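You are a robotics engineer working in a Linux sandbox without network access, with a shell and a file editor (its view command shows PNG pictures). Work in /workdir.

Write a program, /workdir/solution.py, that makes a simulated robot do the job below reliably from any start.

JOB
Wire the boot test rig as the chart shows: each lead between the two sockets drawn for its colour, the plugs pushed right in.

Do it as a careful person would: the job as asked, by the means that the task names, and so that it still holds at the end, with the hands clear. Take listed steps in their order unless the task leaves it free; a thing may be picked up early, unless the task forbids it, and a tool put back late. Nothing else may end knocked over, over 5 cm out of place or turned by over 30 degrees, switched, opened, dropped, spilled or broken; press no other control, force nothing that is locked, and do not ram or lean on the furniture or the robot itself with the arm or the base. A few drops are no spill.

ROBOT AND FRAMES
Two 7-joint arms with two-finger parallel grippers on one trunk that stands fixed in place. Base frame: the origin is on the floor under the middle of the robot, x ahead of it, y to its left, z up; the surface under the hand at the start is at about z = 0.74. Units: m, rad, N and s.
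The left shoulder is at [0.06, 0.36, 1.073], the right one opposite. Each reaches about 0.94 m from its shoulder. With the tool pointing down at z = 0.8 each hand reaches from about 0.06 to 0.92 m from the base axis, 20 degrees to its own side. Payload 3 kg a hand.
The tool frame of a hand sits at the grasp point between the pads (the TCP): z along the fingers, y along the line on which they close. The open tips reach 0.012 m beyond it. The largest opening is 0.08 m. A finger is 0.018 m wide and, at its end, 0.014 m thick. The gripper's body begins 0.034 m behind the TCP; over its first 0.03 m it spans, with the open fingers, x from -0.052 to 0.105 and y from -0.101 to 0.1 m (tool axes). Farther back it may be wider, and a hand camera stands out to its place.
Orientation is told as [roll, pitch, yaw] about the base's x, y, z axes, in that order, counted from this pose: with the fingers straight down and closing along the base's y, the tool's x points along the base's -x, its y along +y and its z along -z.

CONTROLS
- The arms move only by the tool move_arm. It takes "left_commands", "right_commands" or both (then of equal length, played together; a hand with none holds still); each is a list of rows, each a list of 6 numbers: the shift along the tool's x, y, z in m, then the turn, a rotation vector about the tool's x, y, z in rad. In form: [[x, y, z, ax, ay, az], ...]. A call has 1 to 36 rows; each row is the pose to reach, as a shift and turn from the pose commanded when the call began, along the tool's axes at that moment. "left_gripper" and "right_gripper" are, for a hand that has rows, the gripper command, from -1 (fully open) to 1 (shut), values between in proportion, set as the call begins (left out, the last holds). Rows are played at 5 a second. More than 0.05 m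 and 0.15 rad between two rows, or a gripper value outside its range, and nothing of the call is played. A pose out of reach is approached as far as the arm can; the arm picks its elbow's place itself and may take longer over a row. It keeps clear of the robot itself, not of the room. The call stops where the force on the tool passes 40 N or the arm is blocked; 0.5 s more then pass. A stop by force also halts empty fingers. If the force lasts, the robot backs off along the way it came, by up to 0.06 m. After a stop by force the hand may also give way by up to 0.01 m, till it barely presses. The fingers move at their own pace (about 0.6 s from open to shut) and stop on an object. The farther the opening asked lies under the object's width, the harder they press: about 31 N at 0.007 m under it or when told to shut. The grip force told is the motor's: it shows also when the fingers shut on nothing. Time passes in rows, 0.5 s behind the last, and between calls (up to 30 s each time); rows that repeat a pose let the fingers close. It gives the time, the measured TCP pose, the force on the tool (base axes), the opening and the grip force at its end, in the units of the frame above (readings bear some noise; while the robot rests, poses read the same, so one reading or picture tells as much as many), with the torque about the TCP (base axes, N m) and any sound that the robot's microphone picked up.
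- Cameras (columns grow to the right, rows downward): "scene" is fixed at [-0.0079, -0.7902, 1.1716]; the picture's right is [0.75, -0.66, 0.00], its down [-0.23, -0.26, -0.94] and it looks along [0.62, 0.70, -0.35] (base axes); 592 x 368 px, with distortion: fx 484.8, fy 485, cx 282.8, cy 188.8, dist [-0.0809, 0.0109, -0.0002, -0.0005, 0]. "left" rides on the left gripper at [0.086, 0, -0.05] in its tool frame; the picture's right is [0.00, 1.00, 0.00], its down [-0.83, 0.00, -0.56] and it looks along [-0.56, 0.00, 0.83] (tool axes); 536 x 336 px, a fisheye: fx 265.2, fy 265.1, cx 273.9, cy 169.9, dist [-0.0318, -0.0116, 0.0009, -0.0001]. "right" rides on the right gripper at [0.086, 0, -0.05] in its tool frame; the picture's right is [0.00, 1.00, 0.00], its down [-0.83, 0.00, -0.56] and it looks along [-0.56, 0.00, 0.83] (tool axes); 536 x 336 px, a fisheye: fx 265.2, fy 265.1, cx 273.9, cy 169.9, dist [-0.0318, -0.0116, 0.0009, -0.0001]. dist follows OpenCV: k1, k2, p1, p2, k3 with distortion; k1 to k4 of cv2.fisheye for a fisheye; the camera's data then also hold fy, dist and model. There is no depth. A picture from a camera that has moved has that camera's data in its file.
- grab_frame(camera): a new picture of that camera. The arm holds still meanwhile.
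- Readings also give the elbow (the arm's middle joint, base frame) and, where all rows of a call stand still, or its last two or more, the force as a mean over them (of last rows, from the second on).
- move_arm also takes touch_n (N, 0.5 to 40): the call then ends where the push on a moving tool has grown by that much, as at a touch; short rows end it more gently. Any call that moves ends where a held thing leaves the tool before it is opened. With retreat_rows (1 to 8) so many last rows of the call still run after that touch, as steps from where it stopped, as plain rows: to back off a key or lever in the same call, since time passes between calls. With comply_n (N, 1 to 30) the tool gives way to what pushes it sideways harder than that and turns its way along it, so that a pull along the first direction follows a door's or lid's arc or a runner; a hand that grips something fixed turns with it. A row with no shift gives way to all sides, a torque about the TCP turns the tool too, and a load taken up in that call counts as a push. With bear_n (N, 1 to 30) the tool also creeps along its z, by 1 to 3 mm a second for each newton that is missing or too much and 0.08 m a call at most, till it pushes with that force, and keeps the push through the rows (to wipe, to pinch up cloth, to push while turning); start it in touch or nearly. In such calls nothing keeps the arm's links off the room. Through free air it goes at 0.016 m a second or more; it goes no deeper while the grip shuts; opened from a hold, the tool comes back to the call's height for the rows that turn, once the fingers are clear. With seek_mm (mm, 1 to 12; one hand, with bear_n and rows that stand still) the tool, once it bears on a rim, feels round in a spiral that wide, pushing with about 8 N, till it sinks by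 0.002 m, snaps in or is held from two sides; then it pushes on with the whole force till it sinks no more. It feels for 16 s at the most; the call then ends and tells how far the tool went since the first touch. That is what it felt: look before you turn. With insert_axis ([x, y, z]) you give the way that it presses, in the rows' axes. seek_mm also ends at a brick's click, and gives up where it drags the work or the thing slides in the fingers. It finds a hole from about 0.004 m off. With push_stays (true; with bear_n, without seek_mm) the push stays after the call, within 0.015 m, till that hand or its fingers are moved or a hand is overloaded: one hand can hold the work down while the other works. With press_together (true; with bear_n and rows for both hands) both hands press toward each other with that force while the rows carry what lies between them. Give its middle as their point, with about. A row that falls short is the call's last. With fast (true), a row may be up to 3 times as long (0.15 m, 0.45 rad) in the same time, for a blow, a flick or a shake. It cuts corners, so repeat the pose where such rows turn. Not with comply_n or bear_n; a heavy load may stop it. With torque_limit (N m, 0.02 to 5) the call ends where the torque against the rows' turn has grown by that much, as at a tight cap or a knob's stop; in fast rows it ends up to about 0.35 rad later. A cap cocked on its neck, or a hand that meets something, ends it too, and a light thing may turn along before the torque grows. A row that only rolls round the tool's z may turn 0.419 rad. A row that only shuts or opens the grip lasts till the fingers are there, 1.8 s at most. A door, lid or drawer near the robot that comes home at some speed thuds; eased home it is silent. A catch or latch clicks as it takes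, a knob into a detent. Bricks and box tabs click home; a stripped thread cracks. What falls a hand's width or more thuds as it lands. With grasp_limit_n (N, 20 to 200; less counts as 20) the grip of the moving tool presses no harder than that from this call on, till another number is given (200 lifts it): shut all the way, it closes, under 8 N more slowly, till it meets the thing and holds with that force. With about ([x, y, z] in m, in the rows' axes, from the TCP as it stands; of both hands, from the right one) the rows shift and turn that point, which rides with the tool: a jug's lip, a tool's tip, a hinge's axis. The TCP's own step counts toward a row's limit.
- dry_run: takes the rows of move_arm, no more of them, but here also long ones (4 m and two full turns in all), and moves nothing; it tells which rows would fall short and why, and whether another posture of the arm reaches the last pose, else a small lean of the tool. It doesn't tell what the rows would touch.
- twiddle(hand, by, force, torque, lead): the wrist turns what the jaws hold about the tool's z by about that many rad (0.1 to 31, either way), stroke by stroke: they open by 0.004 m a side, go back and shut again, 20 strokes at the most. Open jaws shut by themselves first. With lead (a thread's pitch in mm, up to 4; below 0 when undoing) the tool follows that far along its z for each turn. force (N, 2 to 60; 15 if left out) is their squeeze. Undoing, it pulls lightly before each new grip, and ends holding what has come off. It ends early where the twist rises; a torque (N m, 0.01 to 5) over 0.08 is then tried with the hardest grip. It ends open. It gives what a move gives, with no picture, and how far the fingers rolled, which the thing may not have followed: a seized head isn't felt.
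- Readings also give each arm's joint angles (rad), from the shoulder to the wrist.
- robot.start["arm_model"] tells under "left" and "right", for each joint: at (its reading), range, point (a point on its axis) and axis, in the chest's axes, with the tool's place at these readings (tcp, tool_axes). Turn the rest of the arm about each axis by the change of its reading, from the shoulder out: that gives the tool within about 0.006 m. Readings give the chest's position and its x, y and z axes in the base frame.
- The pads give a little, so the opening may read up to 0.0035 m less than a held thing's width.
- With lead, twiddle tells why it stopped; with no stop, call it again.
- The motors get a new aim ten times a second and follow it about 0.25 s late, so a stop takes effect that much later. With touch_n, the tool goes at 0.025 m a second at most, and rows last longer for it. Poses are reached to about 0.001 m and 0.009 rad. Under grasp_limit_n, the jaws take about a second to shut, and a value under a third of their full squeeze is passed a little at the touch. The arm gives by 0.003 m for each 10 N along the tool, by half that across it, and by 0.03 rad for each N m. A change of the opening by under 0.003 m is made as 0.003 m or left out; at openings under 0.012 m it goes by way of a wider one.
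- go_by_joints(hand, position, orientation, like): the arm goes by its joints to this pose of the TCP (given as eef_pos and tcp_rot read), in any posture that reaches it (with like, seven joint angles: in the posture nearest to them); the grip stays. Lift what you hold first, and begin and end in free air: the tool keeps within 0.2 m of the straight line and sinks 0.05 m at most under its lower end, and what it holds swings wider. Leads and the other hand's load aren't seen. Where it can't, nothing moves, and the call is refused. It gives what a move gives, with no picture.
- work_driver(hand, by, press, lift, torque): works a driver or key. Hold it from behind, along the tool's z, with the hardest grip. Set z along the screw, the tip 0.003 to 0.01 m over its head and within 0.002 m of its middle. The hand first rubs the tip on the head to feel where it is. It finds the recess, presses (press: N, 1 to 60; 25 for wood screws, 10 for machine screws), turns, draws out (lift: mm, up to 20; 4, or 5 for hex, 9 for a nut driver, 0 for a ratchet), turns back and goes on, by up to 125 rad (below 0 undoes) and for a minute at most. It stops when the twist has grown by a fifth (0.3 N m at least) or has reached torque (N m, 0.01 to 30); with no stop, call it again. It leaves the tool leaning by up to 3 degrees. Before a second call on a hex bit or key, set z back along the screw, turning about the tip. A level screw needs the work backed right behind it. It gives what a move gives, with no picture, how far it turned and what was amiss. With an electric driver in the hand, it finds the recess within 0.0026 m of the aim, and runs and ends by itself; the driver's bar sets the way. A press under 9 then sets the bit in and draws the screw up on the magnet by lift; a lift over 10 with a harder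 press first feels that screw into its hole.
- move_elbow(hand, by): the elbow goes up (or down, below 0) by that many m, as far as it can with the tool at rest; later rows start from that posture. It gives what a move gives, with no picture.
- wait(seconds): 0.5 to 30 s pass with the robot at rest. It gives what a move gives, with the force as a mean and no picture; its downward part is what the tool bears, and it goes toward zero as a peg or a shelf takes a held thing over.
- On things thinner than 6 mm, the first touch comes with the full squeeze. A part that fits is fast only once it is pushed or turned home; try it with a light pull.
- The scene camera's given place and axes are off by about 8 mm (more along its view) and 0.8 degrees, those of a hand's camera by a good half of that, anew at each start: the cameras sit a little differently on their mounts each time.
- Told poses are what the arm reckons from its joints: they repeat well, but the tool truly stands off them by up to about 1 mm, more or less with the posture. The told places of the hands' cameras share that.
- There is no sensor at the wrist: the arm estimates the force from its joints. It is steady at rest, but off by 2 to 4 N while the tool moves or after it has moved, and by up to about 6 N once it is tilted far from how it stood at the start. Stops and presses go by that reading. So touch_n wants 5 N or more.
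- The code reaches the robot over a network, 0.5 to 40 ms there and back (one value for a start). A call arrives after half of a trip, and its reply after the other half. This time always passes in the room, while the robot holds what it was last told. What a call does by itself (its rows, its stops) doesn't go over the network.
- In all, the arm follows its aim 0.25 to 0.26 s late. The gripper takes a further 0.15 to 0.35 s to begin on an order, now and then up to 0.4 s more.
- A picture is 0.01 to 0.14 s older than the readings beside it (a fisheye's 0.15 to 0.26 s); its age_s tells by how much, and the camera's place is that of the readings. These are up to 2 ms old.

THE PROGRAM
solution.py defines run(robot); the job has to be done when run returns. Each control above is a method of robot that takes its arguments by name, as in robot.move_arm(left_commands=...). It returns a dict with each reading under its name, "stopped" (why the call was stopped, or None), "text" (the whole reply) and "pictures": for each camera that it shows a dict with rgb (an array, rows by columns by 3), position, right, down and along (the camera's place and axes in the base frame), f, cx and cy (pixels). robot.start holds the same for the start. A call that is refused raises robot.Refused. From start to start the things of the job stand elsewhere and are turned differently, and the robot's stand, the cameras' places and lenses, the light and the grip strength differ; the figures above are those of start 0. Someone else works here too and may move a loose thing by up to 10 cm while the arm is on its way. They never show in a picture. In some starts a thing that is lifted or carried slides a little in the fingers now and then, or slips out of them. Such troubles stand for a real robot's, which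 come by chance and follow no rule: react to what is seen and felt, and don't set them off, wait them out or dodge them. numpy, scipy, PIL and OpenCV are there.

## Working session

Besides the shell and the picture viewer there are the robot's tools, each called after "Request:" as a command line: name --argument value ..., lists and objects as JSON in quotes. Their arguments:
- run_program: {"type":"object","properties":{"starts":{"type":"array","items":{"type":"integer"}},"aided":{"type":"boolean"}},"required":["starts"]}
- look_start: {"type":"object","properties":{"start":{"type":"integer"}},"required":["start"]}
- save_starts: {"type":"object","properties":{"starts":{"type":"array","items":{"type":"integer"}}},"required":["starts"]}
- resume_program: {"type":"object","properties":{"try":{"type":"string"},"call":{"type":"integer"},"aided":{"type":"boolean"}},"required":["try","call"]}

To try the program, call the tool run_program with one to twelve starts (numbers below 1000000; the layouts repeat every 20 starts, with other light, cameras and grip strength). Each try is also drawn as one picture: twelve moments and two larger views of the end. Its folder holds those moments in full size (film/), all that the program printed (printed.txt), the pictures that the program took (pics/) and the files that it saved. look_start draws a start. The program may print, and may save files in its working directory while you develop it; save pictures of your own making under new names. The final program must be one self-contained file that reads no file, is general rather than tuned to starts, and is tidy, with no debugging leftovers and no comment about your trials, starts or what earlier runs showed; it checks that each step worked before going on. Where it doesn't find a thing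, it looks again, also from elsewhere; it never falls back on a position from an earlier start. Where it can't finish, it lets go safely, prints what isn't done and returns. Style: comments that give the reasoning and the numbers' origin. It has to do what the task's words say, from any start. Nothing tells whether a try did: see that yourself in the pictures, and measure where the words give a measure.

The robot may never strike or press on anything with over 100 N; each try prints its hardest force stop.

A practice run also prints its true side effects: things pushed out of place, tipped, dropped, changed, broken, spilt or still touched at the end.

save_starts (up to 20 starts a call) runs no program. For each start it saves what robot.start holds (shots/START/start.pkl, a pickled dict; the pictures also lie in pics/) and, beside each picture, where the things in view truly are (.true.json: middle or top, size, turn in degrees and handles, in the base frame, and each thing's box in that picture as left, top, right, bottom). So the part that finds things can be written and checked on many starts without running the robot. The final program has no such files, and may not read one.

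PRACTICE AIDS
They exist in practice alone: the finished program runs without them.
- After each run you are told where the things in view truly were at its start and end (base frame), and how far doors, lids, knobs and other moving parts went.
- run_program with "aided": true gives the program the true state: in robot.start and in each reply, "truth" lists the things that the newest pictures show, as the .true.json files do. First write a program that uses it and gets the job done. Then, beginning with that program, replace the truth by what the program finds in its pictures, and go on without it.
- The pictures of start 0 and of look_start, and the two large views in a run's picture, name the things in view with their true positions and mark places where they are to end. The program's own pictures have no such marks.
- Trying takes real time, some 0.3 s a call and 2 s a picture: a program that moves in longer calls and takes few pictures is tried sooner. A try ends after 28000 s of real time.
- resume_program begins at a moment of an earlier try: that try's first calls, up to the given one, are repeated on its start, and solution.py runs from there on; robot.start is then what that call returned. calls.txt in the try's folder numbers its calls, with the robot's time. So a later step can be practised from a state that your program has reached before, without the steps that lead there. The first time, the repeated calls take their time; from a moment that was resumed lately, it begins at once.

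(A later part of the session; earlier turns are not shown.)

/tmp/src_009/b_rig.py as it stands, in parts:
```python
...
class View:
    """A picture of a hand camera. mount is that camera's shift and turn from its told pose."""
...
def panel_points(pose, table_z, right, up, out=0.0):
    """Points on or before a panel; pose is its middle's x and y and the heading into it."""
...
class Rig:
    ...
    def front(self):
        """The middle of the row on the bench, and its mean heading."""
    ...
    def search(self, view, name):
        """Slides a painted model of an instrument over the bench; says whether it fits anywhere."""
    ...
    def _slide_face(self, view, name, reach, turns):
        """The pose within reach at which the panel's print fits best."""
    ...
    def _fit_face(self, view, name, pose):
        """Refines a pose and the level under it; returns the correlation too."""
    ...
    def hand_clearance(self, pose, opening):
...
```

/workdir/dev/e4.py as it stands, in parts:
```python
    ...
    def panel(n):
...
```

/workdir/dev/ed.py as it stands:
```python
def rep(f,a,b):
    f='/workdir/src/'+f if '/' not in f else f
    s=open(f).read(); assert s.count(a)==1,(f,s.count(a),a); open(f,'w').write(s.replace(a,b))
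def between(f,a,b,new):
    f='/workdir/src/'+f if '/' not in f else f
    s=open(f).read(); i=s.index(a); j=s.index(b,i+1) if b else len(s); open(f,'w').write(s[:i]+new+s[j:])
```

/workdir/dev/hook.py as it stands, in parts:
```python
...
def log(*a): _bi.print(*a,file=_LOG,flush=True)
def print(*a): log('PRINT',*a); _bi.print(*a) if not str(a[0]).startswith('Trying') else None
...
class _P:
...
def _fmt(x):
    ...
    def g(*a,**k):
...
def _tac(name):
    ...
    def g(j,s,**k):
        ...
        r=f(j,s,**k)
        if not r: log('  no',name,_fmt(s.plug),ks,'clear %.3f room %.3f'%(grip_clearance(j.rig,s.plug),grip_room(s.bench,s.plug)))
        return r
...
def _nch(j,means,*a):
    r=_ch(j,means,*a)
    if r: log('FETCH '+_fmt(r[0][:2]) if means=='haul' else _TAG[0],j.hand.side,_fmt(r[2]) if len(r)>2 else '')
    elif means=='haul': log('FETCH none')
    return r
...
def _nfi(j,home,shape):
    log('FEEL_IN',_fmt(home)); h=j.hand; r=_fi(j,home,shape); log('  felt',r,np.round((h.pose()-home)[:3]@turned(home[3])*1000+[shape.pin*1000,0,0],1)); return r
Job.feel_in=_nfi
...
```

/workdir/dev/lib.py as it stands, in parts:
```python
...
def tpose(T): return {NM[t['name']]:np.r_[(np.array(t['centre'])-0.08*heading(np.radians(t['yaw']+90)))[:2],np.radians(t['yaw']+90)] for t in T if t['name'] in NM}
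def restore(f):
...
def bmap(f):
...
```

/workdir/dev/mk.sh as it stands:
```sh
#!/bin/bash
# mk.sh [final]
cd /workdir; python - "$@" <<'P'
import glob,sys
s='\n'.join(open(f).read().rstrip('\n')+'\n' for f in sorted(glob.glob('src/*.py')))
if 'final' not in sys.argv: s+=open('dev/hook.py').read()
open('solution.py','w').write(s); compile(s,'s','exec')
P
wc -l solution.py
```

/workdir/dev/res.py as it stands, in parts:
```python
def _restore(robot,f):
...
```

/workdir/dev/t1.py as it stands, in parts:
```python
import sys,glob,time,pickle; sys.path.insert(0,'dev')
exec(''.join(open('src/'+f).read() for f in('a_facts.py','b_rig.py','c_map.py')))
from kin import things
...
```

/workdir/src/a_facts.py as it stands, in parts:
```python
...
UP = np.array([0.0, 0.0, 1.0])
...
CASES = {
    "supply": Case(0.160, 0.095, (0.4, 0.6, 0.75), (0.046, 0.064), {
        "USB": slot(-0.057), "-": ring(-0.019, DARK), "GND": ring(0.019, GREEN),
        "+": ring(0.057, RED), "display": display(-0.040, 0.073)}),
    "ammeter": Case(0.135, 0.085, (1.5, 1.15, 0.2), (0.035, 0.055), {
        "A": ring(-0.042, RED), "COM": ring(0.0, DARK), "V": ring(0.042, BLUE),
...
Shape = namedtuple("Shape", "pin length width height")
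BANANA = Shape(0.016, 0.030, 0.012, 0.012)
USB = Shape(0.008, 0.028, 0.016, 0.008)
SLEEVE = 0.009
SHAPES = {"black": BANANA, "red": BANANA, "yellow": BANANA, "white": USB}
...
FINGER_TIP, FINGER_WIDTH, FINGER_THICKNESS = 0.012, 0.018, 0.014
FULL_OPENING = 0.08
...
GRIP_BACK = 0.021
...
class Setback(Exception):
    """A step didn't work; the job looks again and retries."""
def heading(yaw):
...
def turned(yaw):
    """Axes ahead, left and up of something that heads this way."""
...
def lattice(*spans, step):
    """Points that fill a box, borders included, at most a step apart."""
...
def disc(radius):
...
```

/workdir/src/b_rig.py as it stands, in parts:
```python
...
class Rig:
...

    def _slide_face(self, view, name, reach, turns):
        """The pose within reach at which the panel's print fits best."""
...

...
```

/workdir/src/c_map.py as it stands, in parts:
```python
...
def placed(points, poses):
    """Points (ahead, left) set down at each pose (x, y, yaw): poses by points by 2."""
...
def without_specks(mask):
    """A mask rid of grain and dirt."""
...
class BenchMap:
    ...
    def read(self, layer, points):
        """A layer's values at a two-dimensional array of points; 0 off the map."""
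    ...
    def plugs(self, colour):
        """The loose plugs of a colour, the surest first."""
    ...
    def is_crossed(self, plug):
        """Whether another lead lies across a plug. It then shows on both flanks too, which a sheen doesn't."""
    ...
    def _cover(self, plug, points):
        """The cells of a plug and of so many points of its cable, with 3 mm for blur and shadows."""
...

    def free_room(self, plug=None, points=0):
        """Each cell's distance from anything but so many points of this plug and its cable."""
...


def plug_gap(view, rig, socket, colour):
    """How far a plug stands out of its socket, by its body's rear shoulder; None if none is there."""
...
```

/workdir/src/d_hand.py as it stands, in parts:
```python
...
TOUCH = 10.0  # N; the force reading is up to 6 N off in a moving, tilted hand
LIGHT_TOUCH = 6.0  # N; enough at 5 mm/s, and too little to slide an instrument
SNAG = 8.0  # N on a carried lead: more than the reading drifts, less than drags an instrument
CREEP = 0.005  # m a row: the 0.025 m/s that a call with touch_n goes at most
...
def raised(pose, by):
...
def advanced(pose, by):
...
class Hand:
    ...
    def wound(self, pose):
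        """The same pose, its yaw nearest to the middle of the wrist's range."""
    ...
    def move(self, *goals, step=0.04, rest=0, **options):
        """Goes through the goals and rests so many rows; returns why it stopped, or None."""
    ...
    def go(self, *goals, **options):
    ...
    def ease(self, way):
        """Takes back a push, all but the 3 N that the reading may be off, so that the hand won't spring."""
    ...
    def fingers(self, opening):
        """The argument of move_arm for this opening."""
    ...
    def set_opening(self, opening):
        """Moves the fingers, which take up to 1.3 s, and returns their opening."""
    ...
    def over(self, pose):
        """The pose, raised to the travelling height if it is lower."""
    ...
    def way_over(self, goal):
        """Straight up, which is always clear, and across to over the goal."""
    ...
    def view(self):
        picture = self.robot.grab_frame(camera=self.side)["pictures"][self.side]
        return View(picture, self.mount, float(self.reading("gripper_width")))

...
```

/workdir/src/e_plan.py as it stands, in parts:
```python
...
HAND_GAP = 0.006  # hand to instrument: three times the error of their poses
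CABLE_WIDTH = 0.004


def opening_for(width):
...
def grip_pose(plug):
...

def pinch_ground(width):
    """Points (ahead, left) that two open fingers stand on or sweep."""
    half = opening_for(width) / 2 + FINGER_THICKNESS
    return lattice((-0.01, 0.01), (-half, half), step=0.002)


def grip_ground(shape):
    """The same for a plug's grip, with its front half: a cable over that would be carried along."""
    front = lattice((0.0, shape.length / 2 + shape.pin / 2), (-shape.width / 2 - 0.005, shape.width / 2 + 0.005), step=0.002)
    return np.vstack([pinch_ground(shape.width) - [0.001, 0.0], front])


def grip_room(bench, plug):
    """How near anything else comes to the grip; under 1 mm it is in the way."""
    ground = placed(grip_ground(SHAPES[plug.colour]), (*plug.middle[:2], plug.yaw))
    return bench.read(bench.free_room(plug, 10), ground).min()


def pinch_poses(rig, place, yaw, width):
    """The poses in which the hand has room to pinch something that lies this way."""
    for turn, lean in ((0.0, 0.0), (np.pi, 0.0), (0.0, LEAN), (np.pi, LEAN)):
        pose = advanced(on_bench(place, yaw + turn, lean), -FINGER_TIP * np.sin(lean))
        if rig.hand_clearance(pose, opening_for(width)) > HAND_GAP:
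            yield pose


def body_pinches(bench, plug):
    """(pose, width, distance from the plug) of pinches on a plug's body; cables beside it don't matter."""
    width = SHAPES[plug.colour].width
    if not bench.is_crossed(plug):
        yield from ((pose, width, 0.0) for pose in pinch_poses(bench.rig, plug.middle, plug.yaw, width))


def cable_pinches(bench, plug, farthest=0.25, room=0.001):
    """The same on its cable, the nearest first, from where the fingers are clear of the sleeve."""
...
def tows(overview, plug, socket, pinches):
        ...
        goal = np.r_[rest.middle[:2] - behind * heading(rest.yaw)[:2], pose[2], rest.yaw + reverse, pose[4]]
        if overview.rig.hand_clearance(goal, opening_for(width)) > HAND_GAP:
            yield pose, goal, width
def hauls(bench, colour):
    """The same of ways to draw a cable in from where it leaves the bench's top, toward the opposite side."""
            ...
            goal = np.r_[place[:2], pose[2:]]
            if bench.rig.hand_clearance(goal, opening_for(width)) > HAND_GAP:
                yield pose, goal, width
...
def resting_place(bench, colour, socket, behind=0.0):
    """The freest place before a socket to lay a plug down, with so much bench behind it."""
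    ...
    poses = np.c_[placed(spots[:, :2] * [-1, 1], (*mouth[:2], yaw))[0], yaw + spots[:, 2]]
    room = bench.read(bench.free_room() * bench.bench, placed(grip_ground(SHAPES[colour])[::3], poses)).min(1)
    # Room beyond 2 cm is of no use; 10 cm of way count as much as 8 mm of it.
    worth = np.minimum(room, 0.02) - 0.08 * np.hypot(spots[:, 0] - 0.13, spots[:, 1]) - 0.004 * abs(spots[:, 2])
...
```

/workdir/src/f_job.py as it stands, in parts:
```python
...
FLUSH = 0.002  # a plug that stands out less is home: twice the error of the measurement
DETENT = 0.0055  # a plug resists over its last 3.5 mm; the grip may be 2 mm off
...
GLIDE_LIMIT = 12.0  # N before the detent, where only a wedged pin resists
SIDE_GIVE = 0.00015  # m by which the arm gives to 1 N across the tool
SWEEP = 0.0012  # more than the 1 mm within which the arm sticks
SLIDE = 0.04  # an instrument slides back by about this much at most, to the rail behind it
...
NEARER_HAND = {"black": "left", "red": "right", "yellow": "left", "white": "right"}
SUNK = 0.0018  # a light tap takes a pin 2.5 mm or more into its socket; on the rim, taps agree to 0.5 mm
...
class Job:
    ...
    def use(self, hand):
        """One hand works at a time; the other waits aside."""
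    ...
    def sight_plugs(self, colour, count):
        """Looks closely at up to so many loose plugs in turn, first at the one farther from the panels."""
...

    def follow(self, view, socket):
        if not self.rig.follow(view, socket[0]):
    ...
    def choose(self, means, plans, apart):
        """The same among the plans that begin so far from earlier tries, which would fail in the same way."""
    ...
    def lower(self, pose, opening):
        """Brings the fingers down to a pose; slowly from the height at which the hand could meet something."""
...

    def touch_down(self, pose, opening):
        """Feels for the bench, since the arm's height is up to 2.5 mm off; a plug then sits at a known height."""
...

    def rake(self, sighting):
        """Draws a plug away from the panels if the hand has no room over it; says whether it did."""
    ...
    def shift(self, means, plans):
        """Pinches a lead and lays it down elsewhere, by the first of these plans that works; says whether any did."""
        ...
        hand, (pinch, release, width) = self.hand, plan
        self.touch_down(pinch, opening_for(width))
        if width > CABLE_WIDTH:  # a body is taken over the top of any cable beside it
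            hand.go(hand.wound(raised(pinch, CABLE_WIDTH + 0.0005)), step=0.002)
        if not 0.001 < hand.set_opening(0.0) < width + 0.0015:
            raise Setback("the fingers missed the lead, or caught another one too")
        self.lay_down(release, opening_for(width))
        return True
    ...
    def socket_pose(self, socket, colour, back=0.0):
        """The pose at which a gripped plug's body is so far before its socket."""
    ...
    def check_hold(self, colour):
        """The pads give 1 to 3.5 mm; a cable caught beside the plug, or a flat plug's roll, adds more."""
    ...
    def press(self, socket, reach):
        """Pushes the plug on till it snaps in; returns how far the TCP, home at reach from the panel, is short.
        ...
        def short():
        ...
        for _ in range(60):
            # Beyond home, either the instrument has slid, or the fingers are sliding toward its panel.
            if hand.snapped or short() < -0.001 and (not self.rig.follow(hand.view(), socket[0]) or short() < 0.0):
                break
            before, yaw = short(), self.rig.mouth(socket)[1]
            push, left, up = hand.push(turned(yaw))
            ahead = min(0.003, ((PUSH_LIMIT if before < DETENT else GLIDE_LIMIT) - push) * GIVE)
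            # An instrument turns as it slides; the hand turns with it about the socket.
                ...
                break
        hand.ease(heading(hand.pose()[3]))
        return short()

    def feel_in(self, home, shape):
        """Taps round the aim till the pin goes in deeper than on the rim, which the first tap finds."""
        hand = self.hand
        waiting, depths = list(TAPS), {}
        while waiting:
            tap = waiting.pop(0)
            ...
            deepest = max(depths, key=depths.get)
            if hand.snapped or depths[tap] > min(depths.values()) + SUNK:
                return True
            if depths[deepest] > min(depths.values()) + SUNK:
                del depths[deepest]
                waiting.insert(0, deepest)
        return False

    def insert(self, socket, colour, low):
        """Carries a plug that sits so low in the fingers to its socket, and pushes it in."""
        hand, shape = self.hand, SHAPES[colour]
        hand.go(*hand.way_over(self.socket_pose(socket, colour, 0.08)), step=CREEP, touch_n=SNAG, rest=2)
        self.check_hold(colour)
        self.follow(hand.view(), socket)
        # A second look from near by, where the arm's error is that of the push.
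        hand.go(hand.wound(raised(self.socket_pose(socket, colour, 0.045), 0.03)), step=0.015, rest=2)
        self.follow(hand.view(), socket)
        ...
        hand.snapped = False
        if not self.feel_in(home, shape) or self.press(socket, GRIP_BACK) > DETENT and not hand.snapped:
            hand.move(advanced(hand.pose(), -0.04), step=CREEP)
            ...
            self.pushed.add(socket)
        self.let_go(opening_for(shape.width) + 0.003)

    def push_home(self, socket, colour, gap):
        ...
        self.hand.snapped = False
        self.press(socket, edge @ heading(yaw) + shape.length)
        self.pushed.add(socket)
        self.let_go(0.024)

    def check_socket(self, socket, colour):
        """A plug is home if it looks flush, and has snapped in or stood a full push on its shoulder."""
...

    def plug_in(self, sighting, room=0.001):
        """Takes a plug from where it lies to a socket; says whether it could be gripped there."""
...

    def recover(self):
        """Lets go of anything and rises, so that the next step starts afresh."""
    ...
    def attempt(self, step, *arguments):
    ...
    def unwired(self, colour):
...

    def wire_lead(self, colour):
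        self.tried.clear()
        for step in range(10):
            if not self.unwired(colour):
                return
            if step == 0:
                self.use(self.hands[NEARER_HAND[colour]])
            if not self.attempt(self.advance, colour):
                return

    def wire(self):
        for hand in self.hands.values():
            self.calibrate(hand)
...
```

View /workdir/v/a.png

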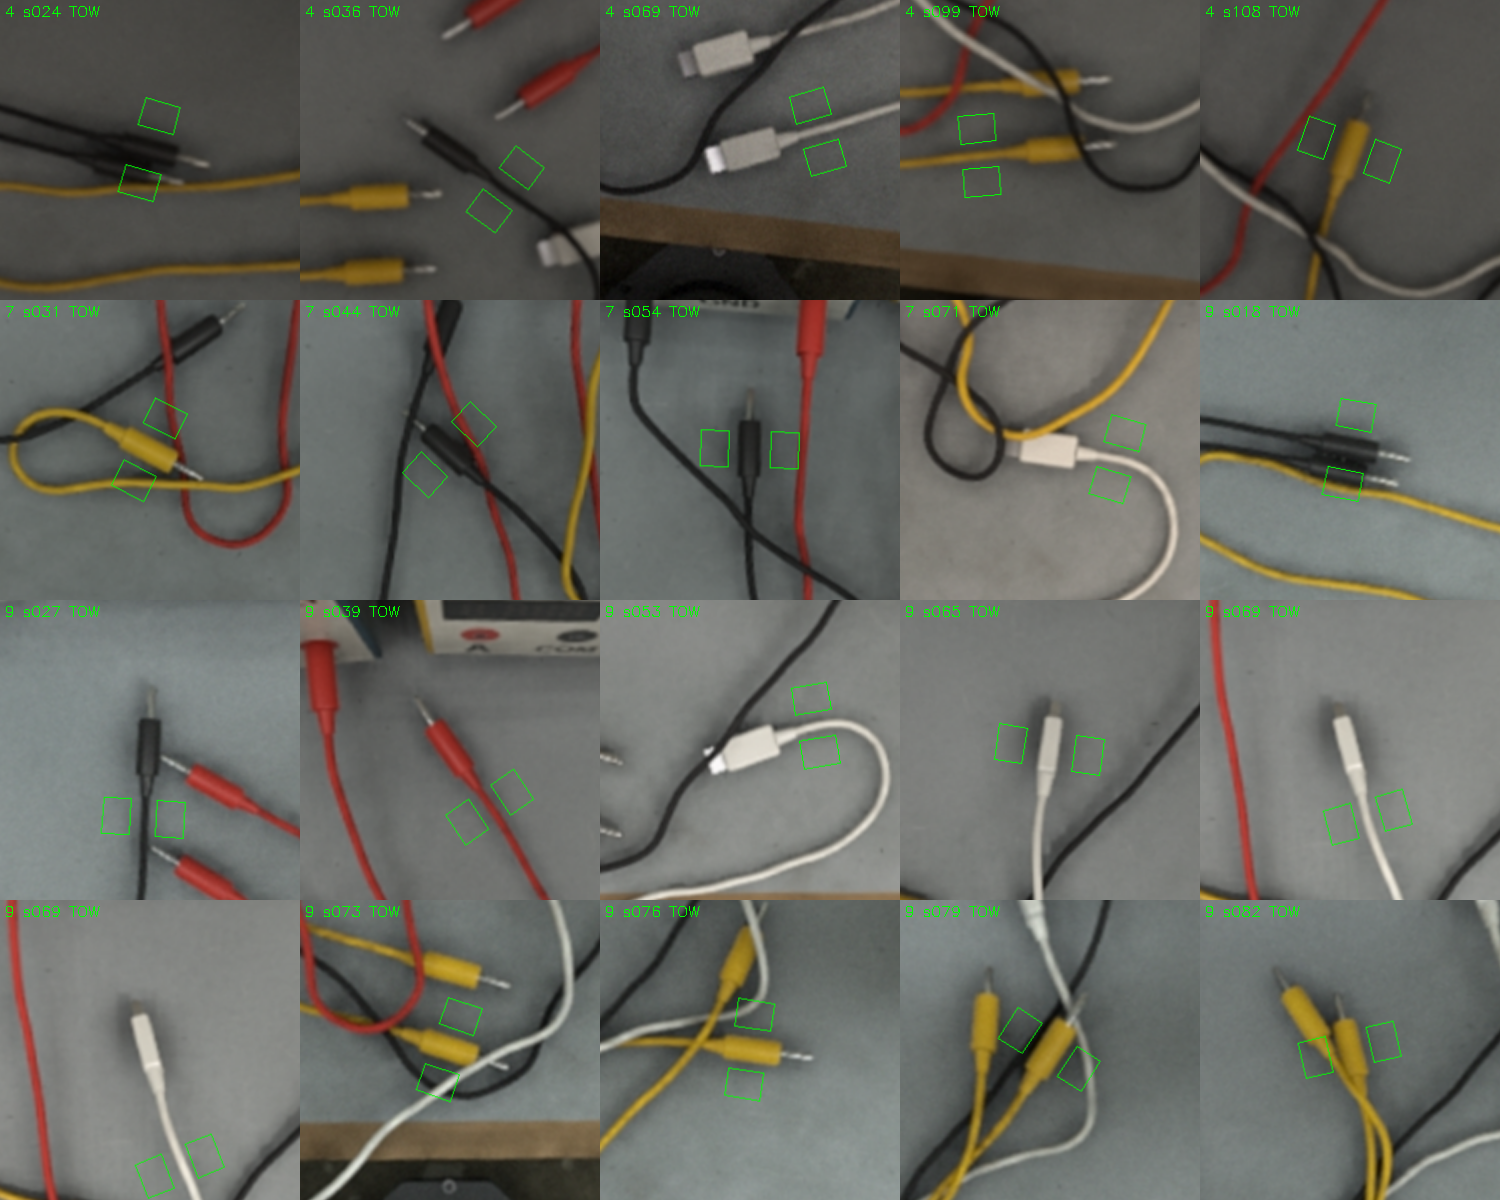

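```bash
cd /workdir && cat > /tmp/e.py <<'E'
exec(open('/workdir/dev/ed.py').read())
rep('a_facts.py','USB = Shape(0.008,','USB = Shape(0.009,')
between('b_rig.py','    def follow(','    def _slide_face(','''    def follow(self, view, name, sliding=False):
        """Updates the pose of an instrument, which slides under a push or may be moved; says whether it was seen.

        In plain view a match gives 0.6 to 0.95, and a wrong place up to 0.35. While
        it is being pushed, the hand hides most of the panel, but it can't have gone far.
        """
        searches = [(0.012, (-4, 0, 4), 0.28)] if sliding else [(0.03, (-5, 0, 5), 0.45), (0.12, range(-25, 26, 5), 0.45)]
        for reach, turns, least in searches:
            starts = (self.poses[name], self._slide_face(view, name, reach, turns))
            likeness, pose, level = max((self._fit_face(view, name, start) for start in starts), key=lambda fit: fit[0])
            if likeness > least:
                self.poses[name], self.levels[name] = pose, level
                return True
        return False

''')
between('c_map.py','    def free_room(','def plug_gap(','''    def _others(self, plug, points):
        """The cells of anything but so many points of this plug and its cable."""
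        taken = (self.tinted | (sum(self.paint.values()) > 0.6)) & self.open_top
        if points:
            taken &= ~self._cover(plug, points)
            beside = self.open_top & ~self._cover(plug, 1)  # a plug's sheen and shadow pass for white and black
            for colour in self.paint.keys() - {plug.colour}:
                taken |= (self.paint[colour] > 0.7) & (beside | (colour in ("red", "yellow")))
        return without_specks(taken)

    def free_room(self, plug=None, points=0):
        """Each cell's distance from those."""
        return cv2.distanceTransform(1 - self._others(plug, points), cv2.DIST_L2, 5) * self.CELL

    def other_plugs(self, plug):
        """The cells of things beside this plug that are thicker than a cable."""
        thick = sum(cv2.morphologyEx((paint > 0.5).astype(np.uint8), cv2.MORPH_OPEN, disc(3)) for paint in self.paint.values())
        return (thick > 0) & ~self._cover(plug, 1)


''')
between('e_plan.py','def pinch_ground(','def pinch_poses(','''def pinch_ground(width):
    """Points (ahead, left) that two open fingers stand on or sweep. Their outer 2 mm just nudge a cable aside."""
    half = opening_for(width) / 2 + FINGER_THICKNESS - 0.002
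    return lattice((-0.01, 0.009), (-half, half), step=0.002)


def nose_ground(shape):
    """The same round the part of a plug that stands out before the fingers."""
    half = shape.width / 2 + 0.005
    return lattice((0.0, shape.length / 2 + shape.pin), (-half, half), step=0.002)


def room_at(bench, plug, ground):
    """How near anything else comes to this ground round a plug."""
    return bench.read(bench.free_room(plug, 10), placed(ground, (*plug.middle[:2], plug.yaw))).min()


def grips(bench, plug, room):
    """(grip, pose to lift from), if the plug can be gripped. It is first drawn out from under what lies at its nose."""
    shape, grip = SHAPES[plug.colour], grip_pose(plug)
    free = grip if room_at(bench, plug, nose_ground(shape)) >= ROOM else raised(advanced(grip, -0.03), 0.003)
    if (room_at(bench, plug, pinch_ground(shape.width)) >= room
            and all(bench.rig.hand_clearance(pose, opening_for(shape.width)) > HAND_GAP for pose in (grip, free))):
        yield grip, free


''')
rep('e_plan.py','CABLE_WIDTH = 0.004\n','ROOM = 0.001  # finger to another lead: one cell of the map\nCABLE_WIDTH = 0.004\n')
rep('e_plan.py','farthest=0.25, room=0.001','farthest=0.25, room=ROOM')
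rep('e_plan.py','''    if not bench.is_crossed(plug):
''','''    ground = placed(pinch_ground(width), (*plug.middle[:2], plug.yaw))
    if not bench.is_crossed(plug) and bench.read(bench.other_plugs(plug), ground).mean() < 0.03:
''')
rep('e_plan.py','if overview.rig.hand_clearance(goal, opening_for(width)) >','if overview.rig.hand_clearance(goal, FULL_OPENING) >')
rep('e_plan.py','if bench.rig.hand_clearance(goal, opening_for(width)) >','if bench.rig.hand_clearance(goal, FULL_OPENING) >')
rep('e_plan.py','''    room = bench.read(bench.free_room() * bench.bench, placed(grip_ground(SHAPES[colour])[::3], poses)).min(1)
''','''    ground = np.vstack([pinch_ground(SHAPES[colour].width), nose_ground(SHAPES[colour])])
    room = bench.read(bench.free_room() * bench.bench, placed(ground[::3], poses)).min(1)
''')
rep('d_hand.py','''        picture = self.robot.grab_frame(camera=self.side)["pictures"][self.side]
        return View(picture, self.mount,''','''        reply = self.robot.grab_frame(camera=self.side)
        self.snapped |= "snap" in str(reply.get("heard"))
        return View(reply["pictures"][self.side], self.mount,''')

between('f_job.py','    def touch_down(','    def rake(','''    def touch_down(self, pose, opening, height=-0.006):
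        """Sinks to this height, or till it feels the bench: the arm's height is up to 2.5 mm off. Returns the height."""
        hand = self.hand
        self.lower(raised(pose, 0.014), opening)
        hand.move(hand.wound(raised(pose, height)), step=0.0012, touch_n=LIGHT_TOUCH)
        hand.ease(-UP)
        height = hand.pose()[2] - pose[2]
        if height > 0.0065:
            raise Setback("a finger came down on something thicker than a cable")
        return height

    def let_go(self, opening):
        """Opens the fingers and draws them up; wider if they are caught."""
        hand = self.hand
        for extra in (0.0, 0.015):
            hand.set_opening(min(opening + extra, FULL_OPENING))
            if not hand.move(raised(hand.pose(), 0.05), step=CREEP, touch_n=SNAG):
                break
        hand.move(hand.over(hand.pose()))

    def lay_down(self, pose):
        """Lets go 4 mm over the bench, a cable's thickness. Slowly at the end: the plug may get under the fingers.

        The jaws open wide, since a cable that springs up between them would hang on the ledge over a pad.
        """
        hand = self.hand
        pose = hand.wound(pose)
        if hand.move(*hand.way_over(pose), step=CREEP, touch_n=SNAG):
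            pose = self.way_down(pose[2])
        if not hand.move(raised(pose, 0.018), step=CREEP, touch_n=SNAG):
            hand.move(raised(pose, 0.004), step=0.0015, touch_n=LIGHT_TOUCH)
        hand.ease(-UP)
        self.let_go(FULL_OPENING)

    def way_down(self, height):
        """Where a lead that holds the hand back can be laid: under it, or as far before that as the hand needs."""
        pose, away = self.hand.pose(), np.r_[-heading(self.rig.front()[1]), 0, 0]
        pose[2] = height
        while self.rig.hand_clearance(pose, FULL_OPENING) < HAND_GAP:
            pose += 0.005 * away
        self.hand.move(raised(pose, max(self.hand.pose()[2] - height, 0.018)), step=CREEP, touch_n=SNAG)
        return pose

''')
rep('f_job.py','''        self.touch_down(pinch, opening_for(width))
        if width > CABLE_WIDTH:  # a body is taken over the top of any cable beside it
            hand.go(hand.wound(raised(pinch, CABLE_WIDTH + 0.0005)), step=0.002)
''','''        # A body is taken over the top of any cable beside it.
        self.touch_down(pinch, opening_for(width), CABLE_WIDTH + 0.0005 if width > CABLE_WIDTH else -0.006)
''')
rep('f_job.py','self.lay_down(release, opening_for(width))','self.lay_down(release)')
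rep('f_job.py','''            # Beyond home, either the instrument has slid, or the fingers are sliding toward its panel.
            if hand.snapped or short() < -0.001 and (not self.rig.follow(hand.view(), socket[0]) or short() < 0.0):
                break
            before, yaw = short(), self.rig.mouth(socket)[1]
            push, left, up = hand.push(turned(yaw))
''','''            if short() < -0.001 and not hand.snapped:
                self.rig.follow(hand.view(), socket[0], sliding=True)
            before, yaw = short(), self.rig.mouth(socket)[1]
            push, left, up = hand.push(turned(yaw))
            # Still beyond home under a hard push: the fingers are sliding along the plug, toward the panel.
            if hand.snapped or before < (-0.001 if push > GRIP_HOLDS else -0.005):
                break
''')
rep('f_job.py','''        hand.ease(heading(hand.pose()[3]))
        return short()
''','''        hand.ease(heading(hand.pose()[3]))
        if hand.snapped or stalls == 12 and short() < FLUSH:
            self.pushed.add(socket)
        return short()
''')
rep('f_job.py','SIDE_GIVE = ','GRIP_HOLDS = 18.0  # N; the pads slide along a plug from about 22\nSIDE_GIVE = ')
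rep('f_job.py','''which the first tap finds."""''','''which the first tap finds.

        Returns how much sooner than expected the pin met the rim, or None if it found no way in.
        """''')
rep('f_job.py','''min(depths.values()) + SUNK:
                return True
''','''min(depths.values()) + SUNK:
                return -shape.pin - np.median([depth for depth in depths.values() if depth < depths[tap]] or [-shape.pin])
''')
rep('f_job.py','''                waiting.insert(0, deepest)
        return False
''','''                waiting.insert(0, deepest)
        return None

    def level_pin(self, socket, home):
        """A socket found well over the aim shows a plug that lay nose down, tipped over its body's front edge."""
        pose, mouth = self.hand.pose(), self.rig.mouth(socket)[0]
        tilt = min((pose[2] - home[2] - 0.0005) / BANANA.pin, 0.2)  # at 0.25 the pin would lie on the bench
        if tilt > 0.05:
            swung = mouth + Rotation.from_rotvec(-tilt * turned(pose[3])[:, 1]).apply(pose[:3] - mouth)
            self.hand.move(np.r_[swung, pose[3], pose[4] + tilt], step=0.001, touch_n=TOUCH)
''')
between('f_job.py','        if not self.feel_in(home, shape)','        self.let_go(opening_for(shape.width) + 0.003)','''        sooner = self.feel_in(home, shape)
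        if sooner is not None:
            self.level_pin(socket, home)
        if sooner is None or self.press(socket, GRIP_BACK + sooner) > DETENT and not hand.snapped:
            hand.move(advanced(hand.pose(), -0.04), step=CREEP)
            raise Setback(f"the {colour} plug did not go into its socket")
        self.rig.filled.add(socket)
''')
rep('f_job.py','''edge @ heading(yaw) + shape.length)
        self.pushed.add(socket)
''','''edge @ heading(yaw) + shape.length)
''')
between('f_job.py','    def plug_in(','    def recover(','''    def plug_in(self, sighting, room=ROOM):
        """Takes a plug from where it lies to a socket; says whether it could be gripped there."""
        overview, bench, plug, sockets = sighting
        colour = plug.colour
        plan = self.choose("grip", ((grip, self.socket_pose(socket, colour, -SLIDE), free, socket)
                                    for grip, free in grips(bench, plug, room) for socket in sockets), 0.012)
        if not plan:
            return False
        hand, (grip, _, free, socket) = self.hand, plan
        height = self.touch_down(grip, opening_for(SHAPES[colour].width))
        hand.set_opening(0.0)
        self.check_hold(colour)
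        try:
            if free is not grip:
                hand.go(hand.pose() + free - grip, step=CREEP, touch_n=TOUCH)
            # Up to 3 mm, the height is the arm's error; beyond that, a finger stood on a cable.
            self.insert(socket, colour, height if height > 0.003 else 0.0)
        except Setback:
            self.lay_down(grip_pose(resting_place(overview, colour, socket)))
            raise
        self.tried.clear()
        self.check_socket(socket, colour)
        return True

    def advance(self, colour):
        """One step toward wiring this lead; says whether there was any to take."""
        sockets = self.unwired(colour)
        for socket in self.rig.filled.intersection(sockets):
            self.check_socket(socket, colour)
            return True
        sightings = []
        for sighting in self.sight_plugs(colour, len(sockets)):
            if self.plug_in(sighting):
                return True
            sightings.append(sighting)
        by_body, by_neck, by_cable, by_any = (partial(self.tow, pinches=pinches) for pinches in (
            body_pinches, partial(cable_pinches, farthest=0.07), cable_pinches, partial(cable_pinches, room=0.0)))
        # A pinched cable may keep a kink, and any tow swings the lead's other plug about if that is loose.
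        gentle = (self.rake, by_body, by_neck) if len(sockets) == 2 else (by_body, by_neck, self.rake)
        # The last two put up with a finger that comes down on another cable.
        rough = (by_cable, partial(self.plug_in, room=0.0), by_any)
        return (any(step(sighting) for means in (gentle, rough) for sighting in sightings for step in means)
                or self.shift("haul", hauls(self.overview(), colour)))

''')
between('f_job.py','    def wire_lead(','    def wire(','''    def wire_lead(self, colour):
        """Up to ten steps. If there seems to be none to take, it looks once more."""
        self.tried.clear()
        for step in range(10):
            if not self.unwired(colour):
                return
            if step == 0:
                self.use(self.hands[NEARER_HAND[colour]])
            if not any(self.attempt(self.advance, colour) for _ in range(2)):
                return

''')
H='/workdir/dev/hook.py'
rep(H,'grip_room(s.bench,s.plug)','room_at(s.bench,s.plug,pinch_ground(SHAPES[s.plug.colour].width))')
rep(H,"_fmt(r[2]) if len(r)>2 else ''","_fmt(r[3])+(' back' if r[2] is not r[0] else '') if len(r)>3 else ''")
rep(H,"log('  felt',r,","log('  felt',r is not None,")
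E
python /tmp/e.py && dev/mk.sh && cat > /tmp/t6.py <<'E'
exec(open('/workdir/dev/lib.py').read())
R=[]
for dr in sorted(glob.glob('runs/016_start*')):
    L=open(dr+'/log.txt').read().split('\n')
    for i,l in enumerate(L):
        if 'PIC' in l and l.endswith('_press'):
            d,rig,view=restore(f'{dr}/{l.split()[-1]}.pkl'); n=L[i+1].split()[1]; t=tpose(d['truth']).get(n)
            so=[x for x in L[:i] if x.startswith('PRESS')][-1].split()[2][:-1]; r=CASES[n].marks[so].right
            if so!='USB': continue
            t0=time.time(); ok=rig.follow(view,n,True); pose=rig.poses[n]
            e=(panel_points(t,0,r,0)-panel_points(pose,0,r,0))@turned(t[2])*1000
            R.append(f"{n[0]} {ok} {e[0]:.1f} {e[1]:.1f} {np.degrees(t[2]-pose[2]):.1f}d {time.time()-t0:.1f}s")
print(' | '.join(R))
for s,f,c in((4,24,'black'),(4,36,'black'),(4,69,'white'),(4,99,'yellow'),(4,108,'yellow'),(7,31,'yellow'),(7,44,'black'),(7,54,'black'),(7,71,'white'),(9,18,'black'),(9,27,'black'),(9,53,'white'),(9,73,'yellow'),(9,82,'yellow'),(6,45,'black')):
    d,rig,b=bmap(glob.glob(f'runs/016_start{s}/s{f:03d}*')[0]); p=min(b.plugs(c),key=lambda p:np.linalg.norm(p.middle[:2]-b.corner-[.18,.22]))
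    print(s,f,['back' if g[0] is not g[1] else 'grip' for g in grips(b,p,ROOM)],len(list(body_pinches(b,p))),end=' | ')
E
python /tmp/t6.py;  cat dev/res.py >> solution.py && cat >> solution.py <<'E'
def _run(robot):
    c='red' if robot.start['time']<200 else 'white'
    job=_restore(robot,'/workdir/runs/016_start6/s019_right_insert.pkl' if c=='red' else '/workdir/runs/016_start9/s053_right_close_view.pkl'); h=job.hand
    h.view(); h.set_opening(0.08); h.view(); job.let_go(FULL_OPENING); h.view()
E
```

```text
1663 solution.py
s True 0.8 -0.5 -0.6d 0.7s | s True 0.5 -0.7 -0.1d 0.6s | s True 1.4 -0.8 0.6d 0.6s | s True 1.8 0.2 -0.2d 0.8s | s True 2.0 -0.5 -0.7d 0.6s | d True 0.7 -0.5 0.6d 0.5s | d True 2.6 -0.4 2.6d 0.3s | d True 1.3 0.3 -0.2d 0.3s
4 24 [] 0 | 4 36 [] 3 | 4 69 [] 4 | 4 99 [] 4 | 4 108 ['grip'] 3 | 7 31 [] 4 | 7 44 [] 3 | 7 54 ['grip'] 1 | 7 71 [] 4 | 9 18 [] 0 | 9 27 [] 2 | 9 53 [] 4 | 9 73 [] 4 | 9 82 [] 0 | 6 45 [] 2 | 
```

Request:
resume_program --try "016_start6" --call 84 --aided true

```text
start 6: the program ran to its end; ended at 150 s after 7 calls; force stops 0; side effects: none; picture: runs/018_start6/film.png
truly, at the start (base frame, m): black lead middle [0.441, 0.231, 0.743]; black test plug middle [0.508, 0.084, 0.746], turned 28.0 degrees; black test plug middle [0.556, 0.092, 0.746], turned 33.0 degrees; red lead middle [0.5, -0.217, 0.743]; red test plug middle [0.489, -0.087, 0.746], turned -6.0 degrees; red test plug middle [0.537, -0.092, 0.746], turned -6.0 degrees; yellow lead middle [0.394, 0.208, 0.744]; yellow test plug middle [0.361, 0.086, 0.746], turned 0.0 degrees; yellow test plug middle [0.408, 0.076, 0.746], turned -1.0 degrees; white lead middle [0.405, -0.36, 0.742]; white data plug middle [0.372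, -0.195, 0.744], turned 3.0 degrees; white data plug middle [0.42, -0.193, 0.744], turned 3.0 degrees; boot dock middle [0.661, -0.236, 0.774], turned -98.0 degrees; bench supply middle [0.694, 0.103, 0.787], turned -87.0 degrees; ammeter middle [0.704, -0.067, 0.782], turned -87.0 degrees
truly, at the end (base frame, m): black lead middle [0.441, 0.231, 0.743]; black test plug middle [0.508, 0.084, 0.746], turned 28.0 degrees; black test plug middle [0.556, 0.092, 0.746], turned 33.0 degrees; red lead middle [0.429, -0.037, 0.745]; red test plug middle [0.534, -0.007, 0.746], turned 116.0 degrees; red test plug middle [0.553, -0.094, 0.746], turned 63.0 degrees; yellow lead middle [0.394, 0.208, 0.744]; yellow test plug middle [0.361, 0.086, 0.746], turned 0.0 degrees; yellow test plug middle [0.408, 0.076, 0.746], turned -1.0 degrees; white lead middle [0.405, -0.36, 0.742]; white data plug middle [0.372, -0.195, 0.744], turned 3.0 degrees; white data plug middle [0.42, -0.193, 0.744], turned 3.0 degrees; bench supply middle [0.694, 0.103, 0.787], turned -87.0 degrees; ammeter middle [0.704, -0.067, 0.782], turned -87.0 degrees; boot dock middle [0.661, -0.236, 0.774], turned -98.0 degrees; wiring chart middle [0.918, -0.006, 0.917], turned -87.0 degrees
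```

```bash
cd /workdir && cat > /tmp/e.py <<'E'
exec(open('/workdir/dev/ed.py').read())
rep('e_plan.py','def pinch_ground(width):','def pinch_ground(width, front=0.009):')
rep('e_plan.py','lattice((-0.01, 0.009), (-half','lattice((-0.01, front), (-half')
rep('e_plan.py','''    if (room_at(bench, plug, pinch_ground(shape.width)) >= room
''','''    # The front halves of the leaning tips are higher than a cable.
    if (room_at(bench, plug, pinch_ground(shape.width, front=0.002)) >= room and lies_apart(bench, plug)
''')
rep('e_plan.py','def grips(','''def lies_apart(bench, plug):
    """Whether the fingers keep off the other plugs, all but a corner."""
    ground = placed(pinch_ground(SHAPES[plug.colour].width), (*plug.middle[:2], plug.yaw))
    return bench.read(bench.other_plugs(plug), ground).mean() < 0.02


def grips(''')
rep('e_plan.py','''    ground = placed(pinch_ground(width), (*plug.middle[:2], plug.yaw))
    if not bench.is_crossed(plug) and bench.read(bench.other_plugs(plug), ground).mean() < 0.03:
''','''    if lies_apart(bench, plug) and not bench.is_crossed(plug):
''')
E
python /tmp/e.py && dev/mk.sh && python /tmp/t6.py | tail -1; cat > /tmp/t7.py <<'E'
exec(open('/workdir/dev/lib.py').read()); import re
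n=0
for dr in sorted(glob.glob('runs/016_start*')+glob.glob('runs/009_start*')):
    L=open(dr+'/log.txt').read().split('\n')
    for i,l in enumerate(L):
        if l.startswith('PLUG_IN'):
            f=[m.split()[-1] for m in L[:i] if 'PIC' in m][-1]; d,rig,b=bmap(f'{dr}/{f}.pkl'); xy=np.array(eval(re.search(r'(\[[^]]*\])',l).group(1)))
            P=[p for p in b.plugs(l.split()[1][1:]) if np.linalg.norm(p.middle[:2]-xy)<0.005]
            if P:
                n+=1
                if not list(grips(b,P[0],ROOM)): print(dr[5:],f[:4],l[8:15],lies_apart(b,P[0]),end=' | ')
print(n)
E
echo; python /tmp/t7.py
```

```text
1669 solution.py
4 24 [] 0 | 4 36 [] 3 | 4 69 ['back'] 4 | 4 99 ['back'] 4 | 4 108 ['grip'] 3 | 7 31 [] 4 | 7 44 [] 3 | 7 54 ['grip'] 1 | 7 71 [] 4 | 9 18 [] 0 | 9 27 [] 2 | 9 53 [] 0 | 9 73 [] 4 | 9 82 [] 0 | 6 45 [] 2 | 
009_start1 s036 <red [0 True | 009_start5 s076 <white  False | 009_start6 s038 <yellow False | 016_start9 s086 <yellow False | 101
```

```bash
cd /workdir && cat > /tmp/e.py <<'E'
exec(open('/workdir/dev/ed.py').read())
rep('c_map.py','cv2.MORPH_OPEN, disc(3)) for paint','cv2.MORPH_OPEN, disc(4)) for paint')
E
python /tmp/e.py && dev/mk.sh && python /tmp/t6.py | tail -1; echo; python /tmp/t7.py
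```

```text
1669 solution.py
4 24 [] 0 | 4 36 [] 3 | 4 69 ['back'] 4 | 4 99 ['back'] 4 | 4 108 ['grip'] 3 | 7 31 [] 4 | 7 44 [] 3 | 7 54 ['grip'] 1 | 7 71 [] 4 | 9 18 [] 0 | 9 27 [] 2 | 9 53 [] 4 | 9 73 [] 4 | 9 82 [] 0 | 6 45 [] 2 | 
009_start1 s036 <red [0 True | 009_start5 s076 <white  False | 009_start6 s038 <yellow False | 016_start9 s086 <yellow False | 101
```

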